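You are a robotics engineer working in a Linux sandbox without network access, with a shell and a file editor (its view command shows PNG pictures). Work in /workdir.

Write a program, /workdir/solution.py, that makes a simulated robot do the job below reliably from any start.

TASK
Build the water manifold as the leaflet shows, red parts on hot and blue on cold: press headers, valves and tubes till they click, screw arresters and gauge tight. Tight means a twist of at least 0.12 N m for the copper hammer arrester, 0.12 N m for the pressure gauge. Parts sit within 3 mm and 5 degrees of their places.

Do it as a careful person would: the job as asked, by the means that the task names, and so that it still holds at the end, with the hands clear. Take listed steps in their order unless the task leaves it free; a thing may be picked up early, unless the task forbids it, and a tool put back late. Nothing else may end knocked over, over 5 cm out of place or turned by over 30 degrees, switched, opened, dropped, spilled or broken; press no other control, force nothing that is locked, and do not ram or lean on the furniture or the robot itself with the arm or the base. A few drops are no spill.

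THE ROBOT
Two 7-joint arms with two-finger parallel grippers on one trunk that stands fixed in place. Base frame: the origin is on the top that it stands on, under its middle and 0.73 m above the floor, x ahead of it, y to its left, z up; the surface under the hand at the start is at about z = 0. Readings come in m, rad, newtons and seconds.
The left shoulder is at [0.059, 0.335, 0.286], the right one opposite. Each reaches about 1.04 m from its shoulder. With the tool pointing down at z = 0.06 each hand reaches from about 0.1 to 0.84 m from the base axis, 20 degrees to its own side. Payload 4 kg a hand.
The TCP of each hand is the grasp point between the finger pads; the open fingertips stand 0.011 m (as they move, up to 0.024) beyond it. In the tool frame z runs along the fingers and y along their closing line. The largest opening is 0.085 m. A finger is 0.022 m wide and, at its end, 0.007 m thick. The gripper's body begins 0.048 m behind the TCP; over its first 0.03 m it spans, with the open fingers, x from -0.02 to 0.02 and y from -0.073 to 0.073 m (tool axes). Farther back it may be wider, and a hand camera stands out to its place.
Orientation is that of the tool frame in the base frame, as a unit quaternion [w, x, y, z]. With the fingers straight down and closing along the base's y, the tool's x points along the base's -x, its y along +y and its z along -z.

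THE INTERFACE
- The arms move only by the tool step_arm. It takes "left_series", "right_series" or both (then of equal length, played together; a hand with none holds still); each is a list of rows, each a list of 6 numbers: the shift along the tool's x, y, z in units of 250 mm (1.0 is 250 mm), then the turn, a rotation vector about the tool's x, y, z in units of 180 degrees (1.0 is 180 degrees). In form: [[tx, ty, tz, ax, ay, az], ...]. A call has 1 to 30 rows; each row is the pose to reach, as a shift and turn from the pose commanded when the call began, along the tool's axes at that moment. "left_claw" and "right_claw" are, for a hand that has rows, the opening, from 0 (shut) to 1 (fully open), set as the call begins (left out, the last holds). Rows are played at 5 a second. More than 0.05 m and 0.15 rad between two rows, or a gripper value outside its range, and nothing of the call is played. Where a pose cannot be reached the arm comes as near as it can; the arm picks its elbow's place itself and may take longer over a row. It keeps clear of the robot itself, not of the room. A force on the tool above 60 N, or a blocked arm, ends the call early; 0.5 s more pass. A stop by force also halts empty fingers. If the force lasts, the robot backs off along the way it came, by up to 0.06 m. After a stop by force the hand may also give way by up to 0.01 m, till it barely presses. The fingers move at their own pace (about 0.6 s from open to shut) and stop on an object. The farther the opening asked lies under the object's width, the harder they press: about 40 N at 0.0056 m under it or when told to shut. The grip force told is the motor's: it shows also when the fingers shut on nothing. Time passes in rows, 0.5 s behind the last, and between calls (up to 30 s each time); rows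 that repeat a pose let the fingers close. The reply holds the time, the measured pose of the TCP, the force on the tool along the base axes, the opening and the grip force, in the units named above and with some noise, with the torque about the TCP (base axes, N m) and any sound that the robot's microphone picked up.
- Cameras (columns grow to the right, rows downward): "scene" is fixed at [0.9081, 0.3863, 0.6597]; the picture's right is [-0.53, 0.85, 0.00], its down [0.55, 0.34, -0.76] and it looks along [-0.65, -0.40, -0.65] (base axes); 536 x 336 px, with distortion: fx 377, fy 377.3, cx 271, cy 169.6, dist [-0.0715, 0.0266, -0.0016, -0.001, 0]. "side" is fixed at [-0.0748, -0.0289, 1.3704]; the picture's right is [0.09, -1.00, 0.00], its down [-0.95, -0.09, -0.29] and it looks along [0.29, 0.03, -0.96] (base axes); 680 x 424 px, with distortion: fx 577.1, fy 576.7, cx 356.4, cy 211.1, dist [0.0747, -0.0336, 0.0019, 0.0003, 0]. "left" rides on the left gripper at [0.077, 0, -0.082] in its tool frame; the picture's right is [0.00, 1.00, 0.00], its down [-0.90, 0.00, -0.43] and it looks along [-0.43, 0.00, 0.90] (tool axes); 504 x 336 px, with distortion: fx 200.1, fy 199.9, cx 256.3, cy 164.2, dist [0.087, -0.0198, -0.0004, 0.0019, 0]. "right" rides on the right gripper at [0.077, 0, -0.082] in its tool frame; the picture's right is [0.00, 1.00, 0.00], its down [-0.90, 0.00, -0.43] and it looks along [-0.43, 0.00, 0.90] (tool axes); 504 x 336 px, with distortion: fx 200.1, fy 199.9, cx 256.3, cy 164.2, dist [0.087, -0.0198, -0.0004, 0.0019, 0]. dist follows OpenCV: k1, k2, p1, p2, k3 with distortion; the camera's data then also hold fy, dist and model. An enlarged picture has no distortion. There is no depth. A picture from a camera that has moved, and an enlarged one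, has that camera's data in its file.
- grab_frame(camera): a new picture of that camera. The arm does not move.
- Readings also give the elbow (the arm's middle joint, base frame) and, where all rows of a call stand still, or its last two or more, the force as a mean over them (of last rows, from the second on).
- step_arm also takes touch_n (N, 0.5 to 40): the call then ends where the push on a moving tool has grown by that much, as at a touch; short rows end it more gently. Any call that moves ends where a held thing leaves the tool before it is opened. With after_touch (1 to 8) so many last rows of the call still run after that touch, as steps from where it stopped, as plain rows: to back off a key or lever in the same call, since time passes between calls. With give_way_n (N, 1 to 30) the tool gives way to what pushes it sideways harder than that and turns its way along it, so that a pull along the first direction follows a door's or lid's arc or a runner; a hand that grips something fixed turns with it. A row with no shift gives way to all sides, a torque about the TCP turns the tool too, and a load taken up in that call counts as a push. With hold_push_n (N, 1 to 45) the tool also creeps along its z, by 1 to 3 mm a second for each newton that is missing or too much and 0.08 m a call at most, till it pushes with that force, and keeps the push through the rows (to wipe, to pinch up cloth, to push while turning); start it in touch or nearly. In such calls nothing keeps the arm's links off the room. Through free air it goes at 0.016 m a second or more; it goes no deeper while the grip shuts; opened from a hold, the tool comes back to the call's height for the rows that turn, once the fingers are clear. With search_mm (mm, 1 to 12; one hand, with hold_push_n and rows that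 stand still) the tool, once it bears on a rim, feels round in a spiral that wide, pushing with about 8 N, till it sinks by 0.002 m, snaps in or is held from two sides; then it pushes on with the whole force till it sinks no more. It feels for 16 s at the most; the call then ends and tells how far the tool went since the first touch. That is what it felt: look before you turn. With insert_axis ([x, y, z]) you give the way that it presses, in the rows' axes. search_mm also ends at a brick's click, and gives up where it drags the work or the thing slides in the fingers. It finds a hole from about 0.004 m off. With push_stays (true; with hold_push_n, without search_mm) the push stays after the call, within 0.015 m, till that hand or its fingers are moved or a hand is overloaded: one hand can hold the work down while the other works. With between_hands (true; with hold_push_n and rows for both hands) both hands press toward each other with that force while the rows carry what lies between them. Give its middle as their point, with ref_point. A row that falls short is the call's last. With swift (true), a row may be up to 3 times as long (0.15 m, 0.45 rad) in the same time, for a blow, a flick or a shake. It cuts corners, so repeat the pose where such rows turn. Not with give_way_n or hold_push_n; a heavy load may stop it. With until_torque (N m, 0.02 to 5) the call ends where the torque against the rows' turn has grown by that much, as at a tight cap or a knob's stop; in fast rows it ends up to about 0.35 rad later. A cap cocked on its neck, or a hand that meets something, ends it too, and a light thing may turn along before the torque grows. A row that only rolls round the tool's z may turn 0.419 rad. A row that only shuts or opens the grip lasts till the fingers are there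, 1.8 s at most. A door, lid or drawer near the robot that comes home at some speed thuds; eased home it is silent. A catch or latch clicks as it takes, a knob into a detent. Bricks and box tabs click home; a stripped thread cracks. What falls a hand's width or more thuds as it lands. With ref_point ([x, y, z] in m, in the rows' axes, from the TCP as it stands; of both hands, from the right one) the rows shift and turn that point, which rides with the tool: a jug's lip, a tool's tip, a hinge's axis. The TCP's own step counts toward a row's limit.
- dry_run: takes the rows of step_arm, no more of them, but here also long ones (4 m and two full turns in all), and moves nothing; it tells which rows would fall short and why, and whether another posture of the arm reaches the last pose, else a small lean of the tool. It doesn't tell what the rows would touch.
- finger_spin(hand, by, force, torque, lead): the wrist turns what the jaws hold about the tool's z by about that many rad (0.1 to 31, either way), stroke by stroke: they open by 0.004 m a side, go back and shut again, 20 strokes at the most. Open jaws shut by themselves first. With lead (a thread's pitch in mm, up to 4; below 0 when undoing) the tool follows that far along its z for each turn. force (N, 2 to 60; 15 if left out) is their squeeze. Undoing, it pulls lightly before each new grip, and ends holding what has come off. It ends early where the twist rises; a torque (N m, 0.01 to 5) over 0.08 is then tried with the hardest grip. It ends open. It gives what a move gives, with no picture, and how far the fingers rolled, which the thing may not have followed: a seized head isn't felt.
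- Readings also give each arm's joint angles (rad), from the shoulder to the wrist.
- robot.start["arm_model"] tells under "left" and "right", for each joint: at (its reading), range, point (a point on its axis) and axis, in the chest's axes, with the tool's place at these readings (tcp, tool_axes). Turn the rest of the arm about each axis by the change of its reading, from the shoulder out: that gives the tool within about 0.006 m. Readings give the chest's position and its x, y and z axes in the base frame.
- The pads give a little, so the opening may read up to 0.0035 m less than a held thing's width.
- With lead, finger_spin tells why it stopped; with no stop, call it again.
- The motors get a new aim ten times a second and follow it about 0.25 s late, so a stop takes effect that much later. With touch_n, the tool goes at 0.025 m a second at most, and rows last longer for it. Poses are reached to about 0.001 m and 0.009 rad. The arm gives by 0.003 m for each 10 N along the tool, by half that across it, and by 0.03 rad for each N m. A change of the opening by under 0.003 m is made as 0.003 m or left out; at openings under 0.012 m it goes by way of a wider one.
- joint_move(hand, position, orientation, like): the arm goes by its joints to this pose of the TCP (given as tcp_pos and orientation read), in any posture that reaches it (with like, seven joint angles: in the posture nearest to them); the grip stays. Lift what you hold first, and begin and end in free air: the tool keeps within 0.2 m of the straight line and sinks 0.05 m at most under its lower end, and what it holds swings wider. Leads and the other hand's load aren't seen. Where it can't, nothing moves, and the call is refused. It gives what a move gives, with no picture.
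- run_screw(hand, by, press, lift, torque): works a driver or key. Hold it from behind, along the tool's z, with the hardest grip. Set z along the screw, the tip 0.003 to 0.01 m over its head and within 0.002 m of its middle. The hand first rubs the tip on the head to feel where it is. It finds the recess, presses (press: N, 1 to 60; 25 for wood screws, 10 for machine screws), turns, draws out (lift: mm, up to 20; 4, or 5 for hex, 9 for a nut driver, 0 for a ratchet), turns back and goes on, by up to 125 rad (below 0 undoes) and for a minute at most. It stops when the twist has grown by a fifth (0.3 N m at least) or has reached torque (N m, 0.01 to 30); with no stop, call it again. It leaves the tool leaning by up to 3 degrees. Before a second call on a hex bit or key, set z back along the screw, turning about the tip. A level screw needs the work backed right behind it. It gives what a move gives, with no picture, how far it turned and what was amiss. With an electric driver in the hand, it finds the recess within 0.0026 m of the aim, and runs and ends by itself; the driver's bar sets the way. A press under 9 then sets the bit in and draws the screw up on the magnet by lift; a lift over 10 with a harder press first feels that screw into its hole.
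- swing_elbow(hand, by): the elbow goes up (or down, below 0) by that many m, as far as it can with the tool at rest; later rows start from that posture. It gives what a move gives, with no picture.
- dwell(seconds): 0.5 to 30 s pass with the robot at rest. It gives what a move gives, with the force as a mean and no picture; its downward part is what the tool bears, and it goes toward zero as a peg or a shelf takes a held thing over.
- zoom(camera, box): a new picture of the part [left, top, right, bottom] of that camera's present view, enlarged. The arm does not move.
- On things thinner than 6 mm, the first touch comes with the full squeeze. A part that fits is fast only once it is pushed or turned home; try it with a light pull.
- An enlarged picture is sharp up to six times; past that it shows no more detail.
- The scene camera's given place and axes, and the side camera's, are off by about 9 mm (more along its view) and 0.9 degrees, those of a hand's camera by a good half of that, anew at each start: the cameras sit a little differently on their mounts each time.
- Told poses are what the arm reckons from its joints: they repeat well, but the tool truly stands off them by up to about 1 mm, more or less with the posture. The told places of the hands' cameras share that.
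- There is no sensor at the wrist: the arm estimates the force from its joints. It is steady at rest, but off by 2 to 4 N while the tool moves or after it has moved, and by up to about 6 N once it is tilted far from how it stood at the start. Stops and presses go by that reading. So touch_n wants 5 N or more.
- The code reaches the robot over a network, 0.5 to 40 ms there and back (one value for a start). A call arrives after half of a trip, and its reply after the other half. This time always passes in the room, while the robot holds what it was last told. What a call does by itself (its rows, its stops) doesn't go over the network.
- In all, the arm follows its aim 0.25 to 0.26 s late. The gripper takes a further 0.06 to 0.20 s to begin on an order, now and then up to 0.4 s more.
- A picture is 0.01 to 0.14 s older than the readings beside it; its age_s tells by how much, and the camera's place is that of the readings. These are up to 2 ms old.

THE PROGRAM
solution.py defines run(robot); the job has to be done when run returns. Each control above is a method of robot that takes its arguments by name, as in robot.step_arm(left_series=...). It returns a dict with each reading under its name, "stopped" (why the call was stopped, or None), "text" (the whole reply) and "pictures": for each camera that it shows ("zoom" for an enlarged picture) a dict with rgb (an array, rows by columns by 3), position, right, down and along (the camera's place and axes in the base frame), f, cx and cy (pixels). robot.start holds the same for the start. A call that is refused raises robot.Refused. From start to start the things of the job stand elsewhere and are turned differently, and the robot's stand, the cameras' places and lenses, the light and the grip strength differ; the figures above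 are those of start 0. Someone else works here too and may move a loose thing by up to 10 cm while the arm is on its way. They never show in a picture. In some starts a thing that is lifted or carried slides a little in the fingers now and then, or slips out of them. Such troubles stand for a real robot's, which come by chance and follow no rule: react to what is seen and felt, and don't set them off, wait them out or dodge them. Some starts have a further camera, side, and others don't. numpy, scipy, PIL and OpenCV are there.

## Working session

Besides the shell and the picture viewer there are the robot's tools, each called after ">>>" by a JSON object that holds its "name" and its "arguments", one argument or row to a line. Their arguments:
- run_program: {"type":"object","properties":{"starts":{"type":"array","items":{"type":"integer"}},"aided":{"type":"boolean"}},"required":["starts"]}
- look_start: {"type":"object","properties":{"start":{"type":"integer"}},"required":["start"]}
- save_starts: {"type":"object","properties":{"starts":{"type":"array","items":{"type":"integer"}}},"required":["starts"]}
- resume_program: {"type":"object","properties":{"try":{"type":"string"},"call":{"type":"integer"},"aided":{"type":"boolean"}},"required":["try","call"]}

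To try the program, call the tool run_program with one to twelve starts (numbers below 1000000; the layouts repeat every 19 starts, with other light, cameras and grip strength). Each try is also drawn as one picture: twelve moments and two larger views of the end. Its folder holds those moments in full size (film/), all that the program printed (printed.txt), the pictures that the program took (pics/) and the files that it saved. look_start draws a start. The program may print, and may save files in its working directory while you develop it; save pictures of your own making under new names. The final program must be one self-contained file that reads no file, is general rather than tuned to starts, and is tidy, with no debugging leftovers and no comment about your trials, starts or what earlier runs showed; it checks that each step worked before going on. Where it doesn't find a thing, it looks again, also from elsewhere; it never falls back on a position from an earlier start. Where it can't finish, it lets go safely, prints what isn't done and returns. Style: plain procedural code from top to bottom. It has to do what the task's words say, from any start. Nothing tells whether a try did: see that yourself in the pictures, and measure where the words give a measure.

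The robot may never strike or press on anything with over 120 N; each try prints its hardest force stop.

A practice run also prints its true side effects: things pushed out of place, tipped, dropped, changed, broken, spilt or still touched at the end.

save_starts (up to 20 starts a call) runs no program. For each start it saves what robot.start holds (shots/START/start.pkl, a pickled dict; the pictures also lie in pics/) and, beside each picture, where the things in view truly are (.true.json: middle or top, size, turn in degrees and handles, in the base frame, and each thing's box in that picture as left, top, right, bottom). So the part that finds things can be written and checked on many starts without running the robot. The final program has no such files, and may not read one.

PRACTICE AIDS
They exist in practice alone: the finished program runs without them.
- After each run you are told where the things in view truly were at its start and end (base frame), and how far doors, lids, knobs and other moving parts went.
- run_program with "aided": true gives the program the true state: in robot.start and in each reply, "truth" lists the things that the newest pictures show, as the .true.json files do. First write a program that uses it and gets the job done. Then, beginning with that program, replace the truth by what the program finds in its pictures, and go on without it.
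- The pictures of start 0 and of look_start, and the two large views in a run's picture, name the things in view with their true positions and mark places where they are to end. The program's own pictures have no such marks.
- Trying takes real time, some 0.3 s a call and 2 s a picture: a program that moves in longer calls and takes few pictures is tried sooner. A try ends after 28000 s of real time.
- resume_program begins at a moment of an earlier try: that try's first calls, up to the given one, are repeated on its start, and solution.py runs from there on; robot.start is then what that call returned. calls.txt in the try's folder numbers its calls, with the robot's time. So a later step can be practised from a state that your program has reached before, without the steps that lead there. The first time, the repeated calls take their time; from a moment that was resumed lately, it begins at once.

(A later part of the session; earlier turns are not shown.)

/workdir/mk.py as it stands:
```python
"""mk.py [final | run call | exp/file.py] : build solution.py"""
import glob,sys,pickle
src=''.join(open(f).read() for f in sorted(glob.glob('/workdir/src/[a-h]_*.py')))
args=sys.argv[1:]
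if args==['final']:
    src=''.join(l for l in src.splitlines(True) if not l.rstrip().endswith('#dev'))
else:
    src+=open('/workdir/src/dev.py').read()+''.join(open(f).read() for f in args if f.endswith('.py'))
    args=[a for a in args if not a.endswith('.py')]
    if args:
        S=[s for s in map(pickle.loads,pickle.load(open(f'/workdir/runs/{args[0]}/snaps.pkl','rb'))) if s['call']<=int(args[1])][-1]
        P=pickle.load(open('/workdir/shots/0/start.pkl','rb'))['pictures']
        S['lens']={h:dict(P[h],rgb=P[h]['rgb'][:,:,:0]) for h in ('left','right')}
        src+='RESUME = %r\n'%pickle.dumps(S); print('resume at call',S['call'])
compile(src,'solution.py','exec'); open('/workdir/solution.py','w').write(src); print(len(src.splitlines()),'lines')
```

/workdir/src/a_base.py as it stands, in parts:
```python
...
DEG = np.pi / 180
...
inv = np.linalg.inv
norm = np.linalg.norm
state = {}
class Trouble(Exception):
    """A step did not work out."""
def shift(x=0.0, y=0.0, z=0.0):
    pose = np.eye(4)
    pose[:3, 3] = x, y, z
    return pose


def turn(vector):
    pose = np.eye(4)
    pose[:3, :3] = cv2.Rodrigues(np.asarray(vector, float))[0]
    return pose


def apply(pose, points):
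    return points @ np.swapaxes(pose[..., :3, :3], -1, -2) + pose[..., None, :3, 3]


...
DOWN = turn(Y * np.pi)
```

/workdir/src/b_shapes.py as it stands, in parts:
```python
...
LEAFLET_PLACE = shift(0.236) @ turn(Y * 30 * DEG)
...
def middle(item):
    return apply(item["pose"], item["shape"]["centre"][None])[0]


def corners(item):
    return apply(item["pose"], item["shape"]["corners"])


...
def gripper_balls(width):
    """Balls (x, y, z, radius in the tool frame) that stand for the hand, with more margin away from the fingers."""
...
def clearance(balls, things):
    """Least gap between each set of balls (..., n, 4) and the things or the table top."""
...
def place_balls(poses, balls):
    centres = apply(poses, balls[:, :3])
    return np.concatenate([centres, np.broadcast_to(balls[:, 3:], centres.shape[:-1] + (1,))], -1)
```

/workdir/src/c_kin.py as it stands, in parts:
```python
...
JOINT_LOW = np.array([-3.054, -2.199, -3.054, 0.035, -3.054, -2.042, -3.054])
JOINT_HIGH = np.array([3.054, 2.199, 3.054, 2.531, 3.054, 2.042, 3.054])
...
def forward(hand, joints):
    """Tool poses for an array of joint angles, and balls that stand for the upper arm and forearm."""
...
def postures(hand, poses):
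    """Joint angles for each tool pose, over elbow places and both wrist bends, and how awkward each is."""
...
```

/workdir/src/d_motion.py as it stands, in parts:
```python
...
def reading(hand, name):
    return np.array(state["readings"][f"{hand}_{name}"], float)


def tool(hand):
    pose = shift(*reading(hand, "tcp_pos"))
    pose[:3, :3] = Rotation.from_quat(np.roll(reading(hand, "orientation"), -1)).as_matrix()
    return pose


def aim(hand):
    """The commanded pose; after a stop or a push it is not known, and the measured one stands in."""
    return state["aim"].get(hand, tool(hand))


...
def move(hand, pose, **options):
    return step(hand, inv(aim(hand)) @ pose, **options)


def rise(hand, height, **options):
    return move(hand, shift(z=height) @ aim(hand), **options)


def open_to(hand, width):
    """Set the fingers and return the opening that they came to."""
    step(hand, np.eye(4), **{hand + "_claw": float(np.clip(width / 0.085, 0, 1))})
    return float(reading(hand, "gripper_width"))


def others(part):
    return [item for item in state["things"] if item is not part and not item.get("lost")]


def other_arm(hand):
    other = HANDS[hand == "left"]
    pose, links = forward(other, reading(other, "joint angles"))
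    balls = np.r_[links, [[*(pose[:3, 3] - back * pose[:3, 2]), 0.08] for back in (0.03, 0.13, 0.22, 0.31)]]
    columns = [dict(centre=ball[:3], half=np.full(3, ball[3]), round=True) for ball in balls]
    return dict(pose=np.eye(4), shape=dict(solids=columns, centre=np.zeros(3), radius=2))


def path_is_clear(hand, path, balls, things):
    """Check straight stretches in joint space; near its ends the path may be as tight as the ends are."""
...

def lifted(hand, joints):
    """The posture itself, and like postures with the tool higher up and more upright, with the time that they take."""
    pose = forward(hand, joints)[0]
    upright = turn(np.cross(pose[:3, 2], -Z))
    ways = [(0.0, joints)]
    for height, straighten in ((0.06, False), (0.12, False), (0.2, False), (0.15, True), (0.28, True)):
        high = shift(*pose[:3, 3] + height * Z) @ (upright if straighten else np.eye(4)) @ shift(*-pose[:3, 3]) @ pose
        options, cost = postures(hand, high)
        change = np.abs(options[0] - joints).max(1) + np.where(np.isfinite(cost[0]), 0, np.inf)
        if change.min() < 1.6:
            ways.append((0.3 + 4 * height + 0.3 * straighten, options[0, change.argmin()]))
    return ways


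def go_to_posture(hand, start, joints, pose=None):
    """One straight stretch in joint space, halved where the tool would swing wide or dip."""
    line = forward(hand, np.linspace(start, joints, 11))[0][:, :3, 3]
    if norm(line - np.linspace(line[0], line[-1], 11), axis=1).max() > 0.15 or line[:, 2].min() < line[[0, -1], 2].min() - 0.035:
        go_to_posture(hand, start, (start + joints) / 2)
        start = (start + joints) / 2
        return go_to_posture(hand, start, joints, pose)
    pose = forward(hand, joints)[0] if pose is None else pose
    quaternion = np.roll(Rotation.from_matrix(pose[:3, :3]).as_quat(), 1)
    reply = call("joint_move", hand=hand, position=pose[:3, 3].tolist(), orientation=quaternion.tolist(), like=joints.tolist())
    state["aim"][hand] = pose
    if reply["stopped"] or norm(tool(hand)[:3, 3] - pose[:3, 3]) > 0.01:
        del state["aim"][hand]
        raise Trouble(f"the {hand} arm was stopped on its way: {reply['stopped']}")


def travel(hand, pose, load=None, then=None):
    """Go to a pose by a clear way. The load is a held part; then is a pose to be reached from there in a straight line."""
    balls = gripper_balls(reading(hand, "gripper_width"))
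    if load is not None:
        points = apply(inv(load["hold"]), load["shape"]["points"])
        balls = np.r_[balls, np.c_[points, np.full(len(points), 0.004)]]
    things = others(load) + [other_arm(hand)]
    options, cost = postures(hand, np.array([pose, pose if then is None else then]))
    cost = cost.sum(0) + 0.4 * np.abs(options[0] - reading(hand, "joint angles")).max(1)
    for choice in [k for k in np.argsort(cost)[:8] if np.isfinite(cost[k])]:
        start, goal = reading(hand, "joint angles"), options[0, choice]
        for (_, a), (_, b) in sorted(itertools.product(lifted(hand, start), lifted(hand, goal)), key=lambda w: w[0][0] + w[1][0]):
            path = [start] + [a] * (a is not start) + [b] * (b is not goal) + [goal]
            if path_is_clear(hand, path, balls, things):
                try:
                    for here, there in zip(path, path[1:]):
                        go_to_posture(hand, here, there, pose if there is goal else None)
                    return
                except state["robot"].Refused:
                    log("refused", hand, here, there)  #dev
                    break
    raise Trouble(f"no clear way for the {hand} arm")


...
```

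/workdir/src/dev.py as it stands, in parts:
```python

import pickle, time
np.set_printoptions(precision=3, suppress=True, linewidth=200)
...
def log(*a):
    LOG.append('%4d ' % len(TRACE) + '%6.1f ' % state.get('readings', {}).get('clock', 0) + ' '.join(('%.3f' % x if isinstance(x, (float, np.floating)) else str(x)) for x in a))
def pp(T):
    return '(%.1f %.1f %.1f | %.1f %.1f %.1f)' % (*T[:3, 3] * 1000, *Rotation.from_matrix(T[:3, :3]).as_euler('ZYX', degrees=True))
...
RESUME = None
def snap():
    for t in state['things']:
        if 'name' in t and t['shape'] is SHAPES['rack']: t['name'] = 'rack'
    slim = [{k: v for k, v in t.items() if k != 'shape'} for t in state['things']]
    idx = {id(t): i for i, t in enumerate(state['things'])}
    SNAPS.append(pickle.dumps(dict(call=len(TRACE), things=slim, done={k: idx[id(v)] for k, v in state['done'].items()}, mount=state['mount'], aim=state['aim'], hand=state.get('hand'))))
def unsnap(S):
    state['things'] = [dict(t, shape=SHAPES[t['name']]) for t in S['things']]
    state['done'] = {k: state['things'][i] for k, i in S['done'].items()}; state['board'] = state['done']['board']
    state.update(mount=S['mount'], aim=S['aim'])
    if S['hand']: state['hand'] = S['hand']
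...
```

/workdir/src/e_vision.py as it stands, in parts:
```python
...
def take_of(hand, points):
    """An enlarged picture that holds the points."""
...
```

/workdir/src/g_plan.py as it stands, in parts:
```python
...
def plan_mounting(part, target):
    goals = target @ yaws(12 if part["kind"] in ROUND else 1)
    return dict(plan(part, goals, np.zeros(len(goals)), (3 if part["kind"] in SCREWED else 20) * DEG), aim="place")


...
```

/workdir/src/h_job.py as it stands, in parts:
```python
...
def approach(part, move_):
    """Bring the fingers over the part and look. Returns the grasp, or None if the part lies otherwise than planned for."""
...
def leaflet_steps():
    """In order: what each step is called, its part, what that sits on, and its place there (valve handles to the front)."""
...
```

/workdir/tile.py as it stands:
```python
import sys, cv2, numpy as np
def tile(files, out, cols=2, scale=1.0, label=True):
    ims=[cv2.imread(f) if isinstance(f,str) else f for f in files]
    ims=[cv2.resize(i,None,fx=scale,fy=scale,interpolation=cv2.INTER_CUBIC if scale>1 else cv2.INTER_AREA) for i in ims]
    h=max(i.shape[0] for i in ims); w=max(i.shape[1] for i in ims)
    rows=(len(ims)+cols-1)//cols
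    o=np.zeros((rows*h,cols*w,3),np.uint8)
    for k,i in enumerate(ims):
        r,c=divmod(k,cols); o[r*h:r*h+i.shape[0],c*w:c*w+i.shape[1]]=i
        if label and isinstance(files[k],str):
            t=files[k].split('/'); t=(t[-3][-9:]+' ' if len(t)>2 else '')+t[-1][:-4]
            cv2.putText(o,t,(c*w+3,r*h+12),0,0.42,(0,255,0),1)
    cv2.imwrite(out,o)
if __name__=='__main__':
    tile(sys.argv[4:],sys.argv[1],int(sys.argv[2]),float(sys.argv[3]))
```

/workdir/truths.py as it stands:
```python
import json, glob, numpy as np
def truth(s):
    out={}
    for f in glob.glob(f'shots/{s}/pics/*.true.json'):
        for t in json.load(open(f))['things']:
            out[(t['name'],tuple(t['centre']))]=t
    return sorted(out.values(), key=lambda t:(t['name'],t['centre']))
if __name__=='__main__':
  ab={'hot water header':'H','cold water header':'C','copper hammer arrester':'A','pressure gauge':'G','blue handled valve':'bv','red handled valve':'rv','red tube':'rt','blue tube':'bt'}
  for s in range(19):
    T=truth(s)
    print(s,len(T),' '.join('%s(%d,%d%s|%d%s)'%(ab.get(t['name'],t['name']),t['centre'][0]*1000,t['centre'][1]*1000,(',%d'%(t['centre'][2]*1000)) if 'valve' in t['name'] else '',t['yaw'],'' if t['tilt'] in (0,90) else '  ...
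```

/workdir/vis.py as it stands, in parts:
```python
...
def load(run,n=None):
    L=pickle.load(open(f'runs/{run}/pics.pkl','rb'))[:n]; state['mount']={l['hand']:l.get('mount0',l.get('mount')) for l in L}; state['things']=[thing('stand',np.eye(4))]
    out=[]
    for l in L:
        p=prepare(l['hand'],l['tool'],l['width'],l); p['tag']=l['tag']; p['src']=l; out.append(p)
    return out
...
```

>>> {"name": "run_program", "arguments": {
  "starts": [0],
  "aided": true
}}

```text
start 0: the program ran to its end; ended at 660 s after 214 calls; force stops 0; side effects: none; picture: runs/013_start0/film.png
truly, at the start (base frame, m): hot water header middle [0.403, 0.028, 0.026], turned -85.0 degrees; cold water header middle [0.464, -0.006, 0.026], turned -91.0 degrees; copper hammer arrester middle [0.442, 0.195, 0.014], turned 163.0 degrees; copper hammer arrester middle [0.459, -0.339, 0.014], turned 33.0 degrees; pressure gauge middle [0.466, -0.203, 0.024], turned -47.0 degrees; blue handled valve middle [0.147, -0.116, 0.011], turned 0.0 degrees; blue handled valve middle [0.302, -0.165, 0.012], turned 56.0 degrees; blue handled valve middle [0.324, -0.369, 0.011], turned -10.0 degrees; red handled valve middle [0.127, 0.04, 0.011], turned 13.0 degrees; red handled valve middle [0.341, 0.262, 0.011], turned 71.0 degrees; red handled valve middle [0.497, 0.296, 0.011], turned -77.0 degrees; red tube middle [0.24, 0.342, 0.051], turned -90.0 degrees; red tube middle [0.3, 0.342, 0.051], turned -90.0 degrees; red tube middle [0.36, 0.342, 0.051], turned -90.0 degrees; blue tube middle [0.24, -0.288, 0.051], turned -90.0 degrees; blue tube middle [0.3, -0.288, 0.051], turned -90.0 degrees
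truly, at the end (base frame, m): hot water header middle [0.242, 0.027, 0.044], turned -90.0 degrees; cold water header middle [0.328, 0.027, 0.044], turned -90.0 degrees; copper hammer arrester middle [0.328, -0.028, 0.102], turned -103.0 degrees; copper hammer arrester middle [0.242, -0.056, 0.102], turned 120.0 degrees; pressure gauge middle [0.328, -0.083, 0.076], turned -75.0 degrees; blue handled valve middle [0.147, -0.116, 0.011], turned 0.0 degrees; blue handled valve middle [0.322, 0.027, 0.082], turned -91.0 degrees; blue handled valve middle [0.324, -0.369, 0.011], turned -10.0 degrees; red handled valve middle [0.127, 0.04, 0.011], turned 13.0 degrees; red handled valve middle [0.341, 0.262, 0.011], turned 71.0 degrees; red handled valve middle [0.497, 0.296, 0.011], turned -77.0 degrees; red tube middle [0.24, 0.342, 0.051], turned -90.0 degrees; red tube middle [0.3, 0.342, 0.051], turned -90.0 degrees; red tube middle [0.36, 0.342, 0.051], turned -90.0 degrees; blue tube middle [0.24, -0.288, 0.051], turned -90.0 degrees; blue tube middle [0.3, -0.288, 0.051], turned -90.0 degrees
solution.py:809: UserWarning: Gimbal lock detected. Setting third angle to zero since it is not possible to uniquely determine all angles.
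  for item in detect(name, wanted[name], pictures, table_spots()):
Not done: no clear way for the right arm
```

```bash
cd /workdir; sed -n '16,$p' runs/013_start0/log.txt | cut -c1-200; tail -5 runs/013_start0/trace.txt | cut -c1-200; tail -2 runs/013_start0/calls.txt | cut -c1-100
```

```text
  38   61.0 move blue header place left 0.946 (463.2 -6.8 43.8 | -90.8 -0.0 180.0) -> (327.2 26.2 18.0 | -0.2 -0.0 -0.0)
  44  105.5 measure blue header 0.636 (0.8 0.5 0.0 | -0.1 0.0 -0.0) E[0.1 -0.3 -0.5 y-91 t0 z[0, 51]]
  47  109.8 grip blue header 30.100 E[0.1 -0.3 -0.5 y-91 t0 z[0, 51]]
  51  114.8   hold 0.819 (0.0 -0.0 -0.0 | 0.0 -0.0 0.0) E[-0.4 0.1 0.0 y-90 t0 z[56, 108]]
  51  114.8   hold 0.830 (-0.0 0.0 -0.1 | 0.0 -0.0 0.0) E[-0.4 0.1 -0.1 y-90 t0 z[56, 108]]
  51  114.8   hold 0.777 (3.1 0.1 1.0 | -0.4 -5.3 0.6) E[0.4 -0.1 0.9 y-90 t0 z[56, 108]]
  51  114.8 seat board 0.936 (0.6 -0.0 -0.0 | -0.0 -0.0 0.0) 
  53  117.5 touch blue header 1.501 (-0.1 0.3 1.5 | -0.1 0.0 0.0)
  54  119.5 pressed 18 0 1.201 [-1.8  3.7 14.4]
  55  121.4 pressed 28 0 1.101 [-4.1  5.8 27.5]
  61  129.0 fingertips 0.241
  62  130.9 pressed 30 1 -0.659 [-5.7  6.9 31.2]
  64  132.1 measure blue header 0.729 (-0.5 0.6 0.0 | 0.2 -0.0 -0.0) E[-0.6 -0.2 -0.5 y-90 t0 z[18, 69]]
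  64  132.1 move red header place left 0.241 (401.9 27.6 37.8 | -85.2 -0.0 180.0) -> (241.9 26.6 18.0 | -0.2 -0.0 -0.0)
  68  136.2 measure red header 0.637 (0.7 0.2 0.0 | -0.1 0.0 -0.0) E[-0.5 -0.2 -0.5 y-85 t0 z[0, 51]]
  71  140.9 grip red header 30.100 E[0.5 -0.2 -0.5 y-85 t0 z[0, 51]]
  76  146.4   hold 0.854 (0.0 -0.0 -0.0 | -0.0 0.0 0.0) E[0.4 0.4 -0.4 y-90 t0 z[56, 107]]
  76  146.4   hold 0.856 (0.0 -0.0 -0.4 | -0.0 0.0 0.0) E[0.4 0.4 -0.8 y-90 t0 z[56, 107]]
  76  146.4   hold 0.884 (1.0 0.3 0.1 | -0.4 -0.9 0.9) E[1.0 0.3 -0.3 y-90 t0 z[56, 107]]
  76  146.4 seat board 0.861 (0.1 0.0 -0.0 | 0.1 -0.0 0.0) 
  78  149.1 touch red header 1.405 (0.2 -0.1 1.4 | -0.1 -0.2 0.0)
  79  151.0 pressed 18 0 1.206 [-1.5  2.5 15.7]
  80  152.9 pressed 28 1 0.306 [-3.   4.7 28.3]
  84  156.8 measure red header 0.617 (-0.3 -0.0 0.0 | -0.3 0.0 -0.0) E[-0.3 -0.5 -0.5 y-90 t0 z[18, 69]]
  84  156.8 move gauge place left 0.286 (465.6 -202.6 49.4 | 81.9 0.0 180.0) -> (327.4 -83.8 52.0 | -30.2 -0.0 -0.0)
  88  168.0 measure gauge 0.470 (-0.2 -0.2 0.0 | -5.1 0.0 -0.0) E[-0.5 0.1 0.0 y-47 t0 z[0, 48]]
  91  172.5 grip gauge 48.300 E[-0.5 -0.9 0.0 y-47 t0 z[0, 48]]
  94  176.4   hold 0.908 (0.0 0.0 -0.0 | -0.0 0.0 -0.0) E[-0.7 -0.1 0.2 y-79 t0 z[84, 132]]
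  94  176.4   hold 0.829 (-0.0 0.0 -0.5 | -0.0 0.0 -0.0) E[-0.7 -0.1 -0.3 y-79 t0 z[84, 132]]
  94  176.4   hold 0.803 (-0.6 2.5 2.3 | -1.4 3.2 -1.4) E[1.5 2.2 2.5 y-79 t0 z[84, 132]]
  94  176.4 seat blue header 0.870 (0.4 0.2 -0.0 | -0.0 0.0 0.0) E[0.2 -0.6 -0.5 y-90 t0 z[18, 69]]
  96  178.7 touch gauge 5.701 (-0.3 -0.2 5.7 | -0.2 0.1 -0.3)
  97  245.1 spin None 17.977 (-0.7 1.1 0.9 | 49.5 0.2 -0.2)
  98  268.5 spin the twist at the wrist rose to the torque asked for 0.541 (-1.1 1.0 1.2 | -115.6 -0.4 -0.4)
 101  270.8 measure gauge 0.467 (-0.3 0.1 0.0 | -5.1 0.0 -0.0) E[-0.4 -0.4 0.0 y-75 t0 z[52, 100]]
 101  270.8 move arrester table left 1.734 (457.7 189.6 28.5 | 163.1 -30.0 180.0) -> (435.6 215.9 -0.0 | 100.0 0.0 0.0)
 105  282.0 measure arrester 0.862 (0.0 0.3 -0.2 | -0.0 0.0 0.0) E[-0.6 -0.0 -0.6 y163 t90 z[0, 27]]
 108  286.1 grip arrester 26.900 E[-0.6 -0.0 -0.6 y-107 t90 z[0, 27]]
 112  297.9   hold 0.759 (0.0 0.0 0.0 | 0.0 0.0 0.0) E[-0.3 -0.3 -1.0 y-80 t0 z[31, 131]]
 112  297.9   hold 0.764 (0.0 0.0 0.3 | 0.0 0.0 0.0) E[-0.3 -0.3 -0.7 y-80 t0 z[31, 131]]
 112  297.9   hold 0.359 (-22.5 1.2 3.2 | 0.3 14.6 0.8) E[0.8 -10.2 0.6 y-80 t0 z[31, 131]]
 114  300.4 set down arrester -1.067 E[-0.4 -0.1 -0.3 y-80 t0 z[0, 100]]
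 116  303.3 move arrester place left 0.161 (435.6 215.9 99.1 | 100.0 0.0 180.0) -> (328.0 -28.6 52.0 | 59.7 0.0 -0.0)
 120  314.2 measure arrester 0.287 (0.1 -0.6 -0.0 | -13.2 -0.0 0.0) E[0.2 0.1 -0.3 y-80 t0 z[0, 100]]
 123  318.4 grip arrester 26.900 E[0.2 0.1 -0.3 y-80 t0 z[0, 100]]
 127  322.8   hold 0.776 (0.0 -0.0 -0.0 | -0.0 0.0 0.0) E[0.2 0.3 -0.6 y-107 t1 z[84, 184]]
 127  322.8   hold 0.750 (-0.0 -0.0 -0.4 | -0.0 0.0 -0.0) E[0.2 0.3 -1.0 y-107 t1 z[84, 184]]
 127  322.8   hold 0.774 (4.3 -1.5 -3.4 | 2.0 -5.3 -1.2) E[0.7 -0.3 -4.1 y-107 t1 z[84, 184]]
 127  322.8 seat blue header 0.805 (-0.2 -0.0 -0.0 | -0.0 0.0 -0.0) E[0.0 -0.7 -0.5 y-90 t0 z[18, 69]]
 130  326.0 touch arrester 5.492 (1.2 0.2 5.5 | 0.1 -0.1 0.1)
 131  390.8 spin None 17.977 (0.2 0.5 1.2 | 49.8 0.1 0.3)
 132  413.7 spin the twist at the wrist rose to the torque asked for 0.559 (-0.3 0.8 1.0 | -115.0 0.0 -0.7)
 135  415.8 measure arrester 0.412 (0.1 -0.2 0.0 | 2.3 0.0 -0.0) E[-0.1 -0.7 -0.2 y-103 t0 z[52, 152]]
 135  415.8 move arrester table right 4.588 (423.5 -361.9 28.6 | 33.0 -30.0 180.0) -> (493.9 -294.3 0.0 | -100.0 0.0 0.0)
 142  433.0 measure arrester 0.565 (0.0 -0.1 -0.1 | 0.0 0.0 0.1) E[0.6 0.7 -0.5 y33 t90 z[0, 27]]
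 145  437.1 grip arrester 26.900 E[0.6 0.7 -0.5 y123 t90 z[0, 27]]
 151  450.2   hold 0.841 (-0.0 0.0 -0.0 | -0.0 0.0 -0.0) E[-0.5 0.3 -1.2 y80 t0 z[30, 130]]
 151  450.2   hold 0.841 (-0.0 0.0 -0.1 | -0.0 0.0 -0.0) E[-0.5 0.3 -1.3 y80 t0 z[30, 130]]
 151  450.2   hold 0.881 (-6.8 -0.6 1.3 | -0.1 6.2 -0.7) E[-0.3 1.7 -0.1 y80 t0 z[30, 130]]
 153  452.7 set down arrester -0.463 E[-0.1 0.7 -0.2 y80 t0 z[0, 100]]
 155  455.0 move arrester place right 0.205 (493.9 -294.3 99.1 | -130.0 0.0 -180.0) -> (241.7 -56.0 52.0 | -60.2 -0.0 0.0)
 159  467.1 measure arrester 0.335 (-0.4 -0.5 0.0 | 2.7 -0.0 -0.0) E[-0.5 1.2 -0.2 y80 t0 z[0, 100]]
 162  471.3 grip arrester 26.900 E[-0.5 1.2 -0.2 y80 t0 z[0, 100]]
 166  478.0   hold 0.850 (0.0 0.0 0.0 | 0.0 -0.0 0.0) E[-0.6 0.1 -0.7 y117 t0 z[83, 184]]
 166  478.0   hold 0.850 (0.0 0.0 0.2 | 0.0 -0.0 0.0) E[-0.6 0.1 -0.5 y117 t0 z[83, 184]]
 166  478.0   hold 0.750 (7.4 -4.1 -1.6 | 1.0 -6.5 -3.7) E[-0.7 -1.9 -2.7 y117 t0 z[83, 184]]
 166  478.0 seat red header 0.884 (-0.7 0.5 0.0 | -0.0 0.0 0.0) E[-0.8 0.0 -0.5 y-90 t0 z[18, 69]]
 168  480.2 touch arrester 5.627 (0.4 0.2 5.6 | 0.0 -0.2 -0.1)
 169  551.4 spin None 15.882 (-0.3 -0.2 3.1 | -10.3 0.0 -0.6)
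 170  577.9 spin the twist at the wrist rose to the torque asked for 2.461 (-0.7 -0.5 2.1 | 62.8 0.4 -0.2)
 173  580.0 measure arrester 0.345 (0.9 0.7 0.0 | -1.9 -0.0 0.0) E[-0.0 0.1 -0.2 y120 t0 z[52, 152]]
 173  580.0 move blue valve table right 3.165 (321.5 -181.1 25.4 | 143.2 -50.0 -180.0) -> (435.6 215.9 -0.0 | 60.0 0.0 0.0)
 178  597.1 measure blue valve 0.663 (0.1 0.0 1.5 | -0.0 2.2 -0.7) E[-0.6 0.7 -1.2 y56 t90 z[-4, 27]]
 181  601.3 grip blue valve 38.500 E[0.4 0.7 -0.2 y55 t90 z[-5, 28]]
 185  610.7   hold 0.649 (-0.0 0.0 -0.0 | 0.0 0.0 -0.0) E[-0.1 0.6 0.6 y156 t0 z[29, 89]]
 185  610.7   hold 0.816 (-0.0 0.0 -0.7 | 0.0 0.0 -0.0) E[-0.1 0.6 -0.1 y156 t0 z[29, 89]]
 185  610.7   hold 0.879 (-0.6 0.7 -0.3 | 5.8 -0.1 1.0) E[-1.2 0.4 0.2 y156 t0 z[29, 89]]
 187  613.3 set down blue valve -0.372 E[0.7 1.3 -0.0 y156 t0 z[0, 60]]
 189  615.6 move blue valve place right 1.012 (438.7 221.3 44.9 | -30.0 0.0 180.0) -> (328.0 26.3 52.0 | 179.7 0.0 0.0)
 193  626.3 measure blue valve 0.619 (-0.8 0.1 -0.0 | 6.6 0.0 0.0) E[-0.4 0.9 -0.0 y156 t0 z[0, 60]]
 196  631.0 grip blue valve 38.100 E[-0.4 0.9 -0.0 y156 t0 z[0, 60]]
 200  639.6   hold 0.764 (-0.0 0.0 0.0 | -0.0 0.0 -0.0) E[-1.2 1.1 -0.7 y-91 t0 z[91, 151]]
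 200  639.6   hold 0.764 (0.0 -0.0 0.7 | 0.0 0.0 0.0) E[-1.2 1.1 0.0 y-91 t0 z[91, 151]]
 200  639.6   hold 0.783 (-0.4 0.3 0.6 | 0.8 -0.0 0.2) E[-0.8 0.9 -0.1 y-91 t0 z[91, 151]]
 200  639.6 seat blue header 0.931 (-0.7 1.0 -0.0 | 0.0 -0.0 -0.0) E[-0.6 0.3 -0.5 y-90 t0 z[18, 69]]
 202  642.4 touch blue valve 1.097 (0.3 0.1 1.1 | -0.1 -0.1 -0.1)
 203  644.3 pressed 18 0 0.796 [-3.6 -1.6 17.2]
 204  646.2 pressed 28 0 0.597 [-6.  -2.9 27. ]
 210  654.2 fingertips 0.741
 211  656.2 pressed 30 1 -0.459 [-3.8 -3.6 29.7]
 213  657.3 measure blue valve 0.506 (0.5 0.7 -0.0 | -0.7 0.0 -0.0) E[-1.4 -0.2 0.0 y-91 t0 z[52, 112]]
 213  657.3 move blue valve table right 2.100 (145.7 -105.0 27.6 | 89.8 30.0 -180.0) -> (435.6 215.9 -0.0 | 40.0 0.0 0.0)
 210  654.2 step_a r {'touch_n': 8} (327.4 27.5 137.3 | 89.6 -0.1 -179.9) F[-0.1, 0.5, 3.2] w0.0 stopped in row 1 (right hand): the force on the tool changed by as much as was asked; the commanded pos
 211  656.2 step_a r {'hold_push_n': 30} (327.9 27.9 136.1 | 89.6 -0.2 179.8) F[-3.8, -3.6, 29.7] w0.0  heard: snap
 212  657.3 step_a r  (326.6 26.7 152.8 | 89.6 -0.1 -179.9) F[-0.4, 0.6, 1.8] w0.0  
 213 zoom pic 47
 214  659.7 step_a r {'right_claw': 0.611} (326.4 26.6 152.6 | 90.0 0.2 -179.5) F[-1.2, 1.4, 0.9] w52.5  
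213 657.4 s zoom
214 659.7 s step_arm
```

```bash
cd /workdir; cat > sub.py <<'E'
def sub(f,a,b,n=1):
    f='/workdir/src/'+f; s=open(f).read(); assert a in s,(f,a); open(f,'w').write(s.replace(a,b) if n==0 else s.replace(a,b,n))
def between(f,a,b,new):
    f='/workdir/src/'+f; s=open(f).read(); i=s.index(a); j=s.index(b,i+1) if b else len(s); open(f,'w').write(s[:i]+new+s[j:])
E
python - <<'E'
from sub import *
sub('dev.py',"hand=state.get('hand'))))","hand=state.get('hand'), extra=extra,\n        readings={k: v for k, v in state['readings'].items() if k.startswith(('left_', 'right_', 'clock'))})))")
sub('dev.py','def snap():','def snap(extra=None):')
sub('dev.py',"import pickle, time","import pickle, time, warnings\nwarnings.filterwarnings('ignore', 'Gimbal')")
sub('dev.py',"state['done']['board']","state['things'][1]")
sub('d_motion.py','''    raise Trouble(f"no clear way''','''    snap(dict(hand=hand, pose=pose, then=then, load=load and load["name"]))  #dev
    raise Trouble(f"no clear way''')
s=open('mk.py').read().replace("if s['call']<=int(args[1])]","if s['call']<=int(args[1]) and not s.get('extra')]"); open('mk.py','w').write(s)
E
python mk.py 013_start0 213
```

```text
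resume at call 213
1381 lines
```

>>> {"name": "resume_program", "arguments": {
  "try": "013_start0",
  "call": 213,
  "aided": true
}}

```text
start 0: the program ran to its end; ended at 660 s after 1 calls; force stops 0; side effects: none; picture: runs/014_start0/film.png
truly, at the start (base frame, m): hot water header middle [0.403, 0.028, 0.026], turned -85.0 degrees; cold water header middle [0.464, -0.006, 0.026], turned -91.0 degrees; copper hammer arrester middle [0.442, 0.195, 0.014], turned 163.0 degrees; copper hammer arrester middle [0.459, -0.339, 0.014], turned 33.0 degrees; pressure gauge middle [0.466, -0.203, 0.024], turned -47.0 degrees; blue handled valve middle [0.147, -0.116, 0.011], turned 0.0 degrees; blue handled valve middle [0.302, -0.165, 0.012], turned 56.0 degrees; blue handled valve middle [0.324, -0.369, 0.011], turned -10.0 degrees; red handled valve middle [0.127, 0.04, 0.011], turned 13.0 degrees; red handled valve middle [0.341, 0.262, 0.011], turned 71.0 degrees; red handled valve middle [0.497, 0.296, 0.011], turned -77.0 degrees; red tube middle [0.24, 0.342, 0.051], turned -90.0 degrees; red tube middle [0.3, 0.342, 0.051], turned -90.0 degrees; red tube middle [0.36, 0.342, 0.051], turned -90.0 degrees; blue tube middle [0.24, -0.288, 0.051], turned -90.0 degrees; blue tube middle [0.3, -0.288, 0.051], turned -90.0 degrees
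truly, at the end (base frame, m): hot water header middle [0.242, 0.027, 0.044], turned -90.0 degrees; cold water header middle [0.328, 0.027, 0.044], turned -90.0 degrees; copper hammer arrester middle [0.328, -0.028, 0.102], turned -103.0 degrees; copper hammer arrester middle [0.242, -0.056, 0.102], turned 120.0 degrees; pressure gauge middle [0.328, -0.083, 0.076], turned -75.0 degrees; blue handled valve middle [0.147, -0.116, 0.011], turned 0.0 degrees; blue handled valve middle [0.322, 0.027, 0.082], turned -91.0 degrees; blue handled valve middle [0.324, -0.369, 0.011], turned -10.0 degrees; red handled valve middle [0.127, 0.04, 0.011], turned 13.0 degrees; red handled valve middle [0.341, 0.262, 0.011], turned 71.0 degrees; red handled valve middle [0.497, 0.296, 0.011], turned -77.0 degrees; red tube middle [0.24, 0.342, 0.051], turned -90.0 degrees; red tube middle [0.3, 0.342, 0.051], turned -90.0 degrees; red tube middle [0.36, 0.342, 0.051], turned -90.0 degrees; blue tube middle [0.24, -0.288, 0.051], turned -90.0 degrees; blue tube middle [0.3, -0.288, 0.051], turned -90.0 degrees
Not done: no clear way for the right arm
```

```bash
cd /workdir; cat > t7.py <<'E'
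exec(open('/workdir/vis.py').read())
S=[s for s in map(pickle.loads,pickle.load(open(f'runs/{sys.argv[1]}/snaps.pkl','rb'))) if s.get('extra')][int(sys.argv[2]) if sys.argv[2:] else -1]
unsnap(S); state['readings']=S['readings']; E=S['extra']; hand=E['hand']
load_=[t for t in state['things'] if 'hold' in t]; load_=load_[0] if load_ else None
balls=gripper_balls(reading(hand,'gripper_width')); things=others(load_)+[other_arm(hand)]
start=reading(hand,'joint angles'); print(start,pp(tool(hand)),pp(E['pose']))
options,cost=postures(hand,np.array([E['pose'],E['pose'] if E['then'] is None else E['then']])); cost=cost.sum(0)+0.4*np.abs(options[0]-start).max(1)
def worst(J):
    poses,links=forward(hand,J)
    g=[(round(float(clearance(place_balls(poses,balls),[t]).min())*1000),t.get('name','arm')) for t in things]
    l=[(round(float(clearance(links[:,[0,1,2,4,5,6]],[t]).min())*1000),t.get('name','arm')) for t in things]
    return min(g),min(l)
print('start',worst(start[None]))
for k in np.argsort(cost)[:4]:
    goal=options[0,k]; print(round(cost[k],2),goal,worst(goal[None]))
    for (c,a),(d,b) in list(itertools.product(lifted(hand,start),lifted(hand,goal)))[-1:]:
        print('   ',[worst(np.linspace(p,q,30)) for p,q in((start,a),(a,b),(b,goal))])
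E
python t7.py 014_start0
```

```text
[ 0.799  0.506 -0.18   1.735  0.103  0.916  0.55 ] (326.4 26.8 152.5 | 90.0 0.2 -179.5) (145.7 -105.0 68.7 | 89.8 30.0 -180.0)
start ((24, 'blue valve'), (50, 'arm'))
0.43 [ 1.277  0.655 -0.093  2.046  0.191  0.968  0.051] ((9, 'arrester'), (39, 'stand'))
    [((24, 'blue valve'), (50, 'arm')), ((50, 'arm'), (50, 'arm')), ((5, 'arrester'), (39, 'stand'))]
0.58 [ 1.568  0.663  0.314  2.057 -0.053  0.952  0.342] ((9, 'arrester'), (-19, 'stand'))
    [((24, 'blue valve'), (50, 'arm')), ((50, 'arm'), (50, 'arm')), ((9, 'arrester'), (-19, 'stand'))]
0.73 [ 1.012  0.717 -0.475  2.036  0.416  1.038 -0.218] ((9, 'arrester'), (50, 'arm'))
    [((24, 'blue valve'), (50, 'arm')), ((50, 'arm'), (50, 'arm')), ((1, 'arrester'), (50, 'arm'))]
0.94 [ 1.816  0.738  0.682  2.066 -0.286  0.995  0.627] ((9, 'arrester'), (-70, 'stand'))
    [((24, 'blue valve'), (50, 'arm')), ((50, 'arm'), (50, 'arm')), ((9, 'arrester'), (-70, 'stand'))]
```

```bash
cd /workdir; python - <<'E'
from sub import *
between('d_motion.py','def lifted(','def go_to_posture','''def exits(hand, joints, balls, things):
    """The posture itself and those that the tool gets to from it in a straight line, up or backward, with their costs."""
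    pose = forward(hand, joints)[0]
    least = min(clearance(place_balls(pose[None], balls), things)[0] - 0.001, 0.003)
    ways = [(0.0, joints)]
    for way in (Z, -pose[:3, 2])[:1 + (pose[2, 2] > -0.98)]:
        line = np.array([shift(*way * 0.01 * k) @ pose for k in range(29)])
        clear = np.minimum.accumulate(clearance(place_balls(line, balls), things)) > least
        posture = joints
        for k in (3, 7, 12, 19, 28):
            options, cost = postures(hand, line[k])
            change = np.abs(options[0] - posture).max(1) + np.where(np.isfinite(cost[0]), 0, np.inf)
            if not clear[k] or change.min() > 0.7:
                break
            posture = options[0, change.argmin()]
            ways.append((0.2 + 0.04 * k, posture))
    return ways


def find_way(hand, start, goal, balls, things):
    """Postures from start to goal: straight out, through the air in joint space, if need be by a detour, and straight in."""
    pairs = sorted(itertools.product(exits(hand, start, balls, things), exits(hand, goal, balls, things)), key=lambda w: w[0][0] + w[1][0])
    for (_, a), (_, b) in pairs:
        if path_is_clear(hand, [a, b], balls, things):
            return [a, b]
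    random = np.random.default_rng(0)
    for attempt in range(60):
        (_, a), (_, b) = pairs[random.integers(len(pairs) // 2, len(pairs))]
        via = np.clip((a + b) / 2 + random.normal(0, 0.15 + attempt / 150, 7), JOINT_LOW + 0.1, JOINT_HIGH - 0.1)
        if path_is_clear(hand, [a, via, b], balls, things):
            return [a, via, b]
    return None


''')
between('d_motion.py','    for choice in [k for k','    snap(dict','''    for choice in [k for k in np.argsort(cost)[:6] if np.isfinite(cost[k])]:
        start, goal = reading(hand, "joint angles"), options[0, choice]
        path = find_way(hand, start, goal, balls, things)
        if path is None:
            continue
        if path[0] is not start:
            glide(hand, forward(hand, path[0])[0] @ inv(forward(hand, start)[0]) @ aim(hand), balls, things)
        try:
            for here, there in zip(path, path[1:]):
                go_to_posture(hand, here, there, pose if np.array_equal(there, goal) else None)
        except state["robot"].Refused:
            log("refused", hand, here, there)  #dev
            continue
        if not np.array_equal(path[-1], goal):
            glide(hand, pose, balls, things)
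        return
''')
sub('d_motion.py','def travel(','''def glide(hand, pose, balls, things):
    """Go straight to a pose, feeling the way where it is narrow."""
    line = np.linspace(aim(hand), pose, 12)
    narrow = clearance(place_balls(line, balls), things).min() < 0.008
    if move(hand, pose, stride=0.02, **dict(touch_n=14) if narrow else {})["stopped"]:
        raise Trouble(f"the {hand} hand met something on its way")


def travel(''')
sub('d_motion.py','    line = np.linspace(aim(hand), pose, 12)\n    narrow = clearance(place_balls(line, balls), things).min() < 0.008','    narrow = clearance(place_balls(np.linspace(aim(hand), pose, 12), balls), things).min() < 0.008')
E
python mk.py 013_start0 213
```

```text
resume at call 213
1412 lines
```

>>> {"name": "resume_program", "arguments": {
  "try": "013_start0",
  "call": 213,
  "aided": true
}}

```text
start 0: the program ran to its end; ended at 738 s after 42 calls; force stops 0; side effects: none; picture: runs/015_start0/film.png
truly, at the start (base frame, m): hot water header middle [0.403, 0.028, 0.026], turned -85.0 degrees; cold water header middle [0.464, -0.006, 0.026], turned -91.0 degrees; copper hammer arrester middle [0.442, 0.195, 0.014], turned 163.0 degrees; copper hammer arrester middle [0.459, -0.339, 0.014], turned 33.0 degrees; pressure gauge middle [0.466, -0.203, 0.024], turned -47.0 degrees; blue handled valve middle [0.147, -0.116, 0.011], turned 0.0 degrees; blue handled valve middle [0.302, -0.165, 0.012], turned 56.0 degrees; blue handled valve middle [0.324, -0.369, 0.011], turned -10.0 degrees; red handled valve middle [0.127, 0.04, 0.011], turned 13.0 degrees; red handled valve middle [0.341, 0.262, 0.011], turned 71.0 degrees; red handled valve middle [0.497, 0.296, 0.011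], turned -77.0 degrees; red tube middle [0.24, 0.342, 0.051], turned -90.0 degrees; red tube middle [0.3, 0.342, 0.051], turned -90.0 degrees; red tube middle [0.36, 0.342, 0.051], turned -90.0 degrees; blue tube middle [0.24, -0.288, 0.051], turned -90.0 degrees; blue tube middle [0.3, -0.288, 0.051], turned -90.0 degrees
truly, at the end (base frame, m): hot water header middle [0.242, 0.027, 0.044], turned -90.0 degrees; cold water header middle [0.328, 0.027, 0.044], turned -90.0 degrees; copper hammer arrester middle [0.328, -0.028, 0.102], turned -103.0 degrees; copper hammer arrester middle [0.242, -0.056, 0.102], turned 120.0 degrees; pressure gauge middle [0.328, -0.083, 0.076], turned -75.0 degrees; blue handled valve middle [0.322, 0.082, 0.082], turned 91.0 degrees; blue handled valve middle [0.322, 0.027, 0.082], turned -91.0 degrees; blue handled valve middle [0.324, -0.369, 0.011], turned -10.0 degrees; red handled valve middle [0.127, 0.04, 0.011], turned 13.0 degrees; red handled valve middle [0.341, 0.262, 0.011], turned 71.0 degrees; red handled valve middle [0.497, 0.296, 0.011], turned -77.0 degrees; red tube middle [0.24, 0.342, 0.051], turned -90.0 degrees; red tube middle [0.3, 0.342, 0.051], turned -90.0 degrees; red tube middle [0.36, 0.342, 0.051], turned -90.0 degrees; blue tube middle [0.24, -0.288, 0.051], turned -90.0 degrees; blue tube middle [0.3, -0.288, 0.051], turned -90.0 degrees
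Not done: a blue valve did not go home
```

```bash
cd /workdir; cat runs/015_start0/log.txt | grep -v "  hold" | cut -c1-200; tail -12 runs/015_start0/trace.txt | cut -c1-200
```

```text
 213  657.4 move blue valve table right 2.100 (145.7 -105.0 27.6 | 89.8 30.0 -180.0) -> (435.6 215.9 -0.0 | 40.0 0.0 0.0)
 217  665.1 measure blue valve 0.590 (0.8 -0.2 -0.0 | -0.0 -0.3 -0.1) E[-0.6 1.3 -0.2 y0 t90 z[-7, 28]]
 220  669.8 grip blue valve 38.100 E[0.4 1.3 -0.2 y-1 t90 z[-7, 28]]
 227  689.5 set down blue valve -1.210 E[-0.6 0.9 -0.0 y-49 t180 z[0, 60]]
 229  692.0 move blue valve place right 0.581 (435.6 215.9 58.2 | 40.0 0.0 180.0) -> (327.6 82.3 52.0 | 179.7 0.0 0.0)
 233  702.4 measure blue valve 0.485 (-0.3 -0.3 -0.0 | 0.6 0.0 0.0) E[-0.6 0.5 -0.0 y-49 t180 z[0, 60]]
 236  706.7 grip blue valve 25.200 E[-0.6 0.5 -0.0 y-49 t180 z[0, 60]]
 240  716.3 seat blue header 0.880 (-1.1 0.4 0.0 | -0.0 0.0 0.0) E[-1.7 0.8 -0.5 y-90 t0 z[18, 69]]
 242  719.1 touch blue valve 0.199 (0.5 0.2 0.2 | -0.0 -0.1 0.1)
 243  721.0 pressed 18 0 -0.000 [-5.6 -2.4 18.2]
 244  723.0 pressed 28 0 -0.302 [-6.6 -5.5 26.8]
 250  730.6 fingertips -0.155
 251  732.5 pressed 30 0 -0.155 [-4.8 -3.2 29.1]
 252  734.4 pressed 45 0 -0.155 [-8.6 -7.1 46.5]
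 255  738.3 measure blue valve 0.451 (-0.9 -0.1 -0.0 | 1.4 -0.0 -0.0) E[-0.8 0.7 -0.0 y91 t180 z[52, 112]]
 244  723.0 step_a r {'hold_push_n': 28} (327.7 82.5 110.0 | 179.7 0.1 180.0) F[-6.6, -5.5, 26.8] w25.2  
 245  723.7 step_a r  (327.6 82.5 109.9 | 179.7 0.2 180.0) F[-3.8, -0.6, 13.6] w25.2  
 246  725.1 step_a r {'right_claw': 0.464} (327.7 82.3 109.9 | 179.8 0.2 180.0) F[-1.3, 1.8, 3.7] w39.2  
 247  726.4 step_a r  (327.0 82.8 148.7 | 179.8 0.2 179.9) F[0.3, -0.4, 0.1] w39.2  
 248  727.6 step_a r {'right_claw': 0.0} (327.0 82.7 148.4 | 179.8 0.2 180.0) F[-0.1, -0.5, 0.3] w0.0  
 249  728.5 joint_ r  (326.9 82.5 161.8 | 179.8 0.2 180.0) F[-0.5, 0.2, 2.5] w0.0  
 250  730.6 step_a r {'touch_n': 8} (326.9 83.4 136.4 | 179.7 0.2 180.0) F[0.6, 1.0, 2.9] w0.0 stopped in row 1 (right hand): the force on the tool changed by as much as was asked; the commanded pose 
 251  732.5 step_a r {'hold_push_n': 30} (327.1 85.0 136.4 | 179.8 0.3 179.5) F[-4.8, -3.2, 29.1] w0.0  
 252  734.4 step_a r {'hold_push_n': 45} (327.0 85.8 136.4 | 179.8 0.3 179.3) F[-8.6, -7.1, 46.5] w0.0  
 253  737.2 step_a r  (327.0 85.8 136.4 | 179.9 0.3 179.3) F[-9.4, -8.7, 52.0] w0.0  
 254  738.3 step_a r  (325.6 79.7 137.6 | 179.4 -0.1 -179.5) F[-1.1, 2.2, 0.9] w0.0  
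 255 zoom pic 4
```

```bash
cd /workdir; grep -c heard runs/015_start0/trace.txt; python - <<'E'
import pickle,cv2
from tile import tile
A=pickle.load(open('runs/013_start0/pics.pkl','rb')); B=pickle.load(open('runs/015_start0/pics.pkl','rb'))
tile([l['rgb'][:,:,::-1] for l in (A[43],A[44],A[45],B[0],B[1],B[2])],'tmp/o.png',3,1.0)
E
ls pics tmp | head -60
```

```text
0
pics:

tmp:
a.png
a.txt
b.png
b.txt
c.png
cal0.pkl
g30.png
g31.png
o.png
o1
o2
s12.png
s15.png
s2.png
s24.png
s37.png
s4.png
t.py
w12.pkl
w15.pkl
w2.pkl
w24.pkl
w37.pkl
w4.pkl
```

View /workdir/tmp/o.png

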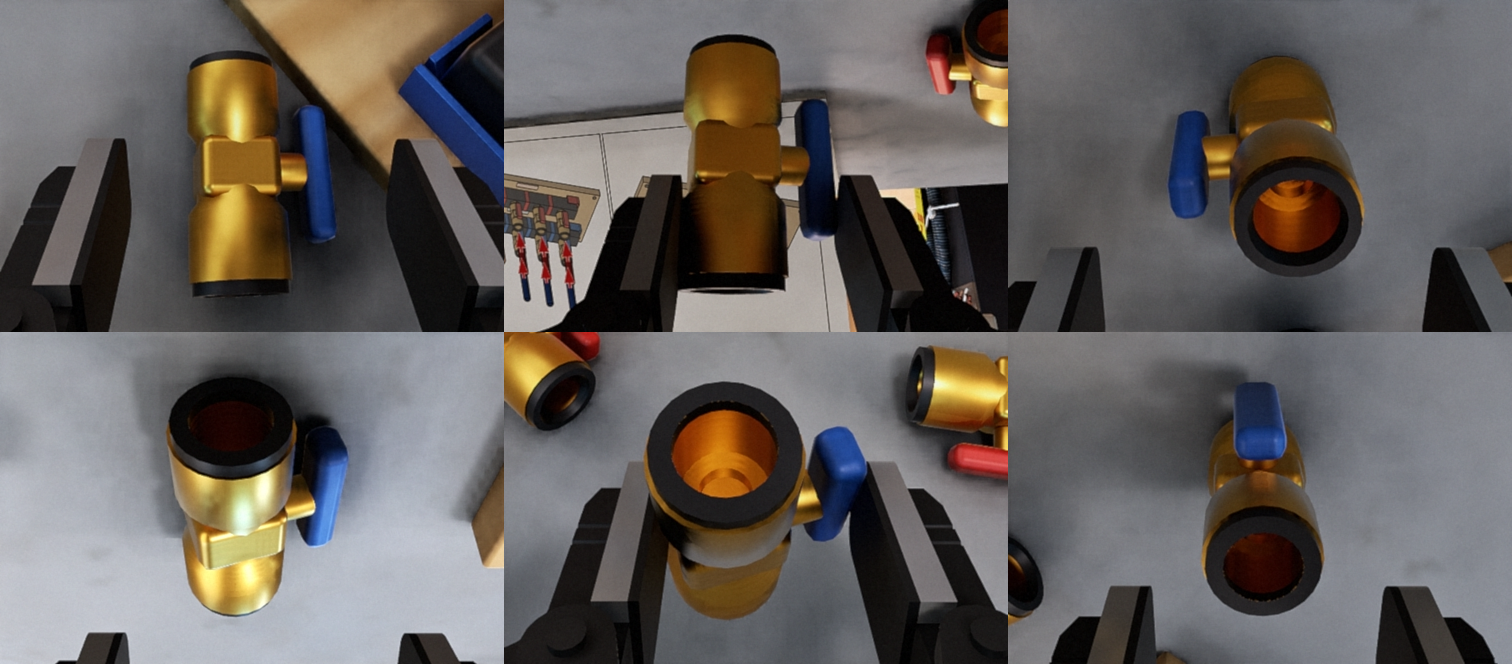

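```bash
cd /workdir; cat > exp/e8.py <<'E'
def look(hand, point, R, dist, size):
    eye = R @ state['mount'][hand]
    pose = R.copy(); pose[:3, 3] = point - dist * eye[:3, :3] @ [0, -0.26, 0.966] - eye[:3, 3]
    try:
        travel(hand, pose); take_of(hand, point + size * np.r_[np.eye(3), -np.eye(3)])
    except Trouble as t: log(t)
def build():
    B = state['board']['pose']; H = state['done']['blue header']
    v = [t for t in state['things'] if t.get('name') == 'blue valve' and t['loose'] and norm(middle(t)[:2] - [0.147, -0.116]) < 0.02][0]
    v['pose'] = H['pose'] @ leaflet_steps()[6][3]
    h = 'right'
    rise(h, 0.05)
    p = np.array([0.328, 0.055, 0.082])
    look(h, p, turn(Z * np.pi) @ turn(Y * -20 * DEG) @ DOWN, 0.2, 0.04)
    look(h, p, turn(Y * -35 * DEG) @ DOWN, 0.2, 0.04)
    L = B @ LEAFLET_PLACE
    for y, z in ((0.14, 0.08), (0, 0.08), (-0.14, 0.08)):
        look(h, apply(L, np.array([[0, y, z]]))[0], turn(Y * -20 * DEG) @ DOWN, 0.25, 0.06)
    m = plan_mounting(v, v['pose']); log(m['hand'])
    h = m['hand']; g = approach(v, m); open_to(h, 0)
    for k in range(5):
        rise(h, 0.001, rests=3); log(pp(tool(h)), reading(h, 'contact_force'))
    take_of(h, corners(v))
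E
python mk.py 015_start0 213 exp/e8.py; head -3 runs/015_start0/calls.txt; tail -1 runs/015_start0/calls.txt
```

```text
resume at call 213
1435 lines
1 7.9 s joint_move
2 10.6 s joint_move
3 10.7 s zoom
255 738.4 s zoom
```

```bash
cd /workdir; sed -i "s/^    h = 'right'$/    h = 'right'; state['aim'].clear()/" exp/e8.py; python mk.py 015_start0 213 exp/e8.py
```

```text
resume at call 213
1435 lines
```

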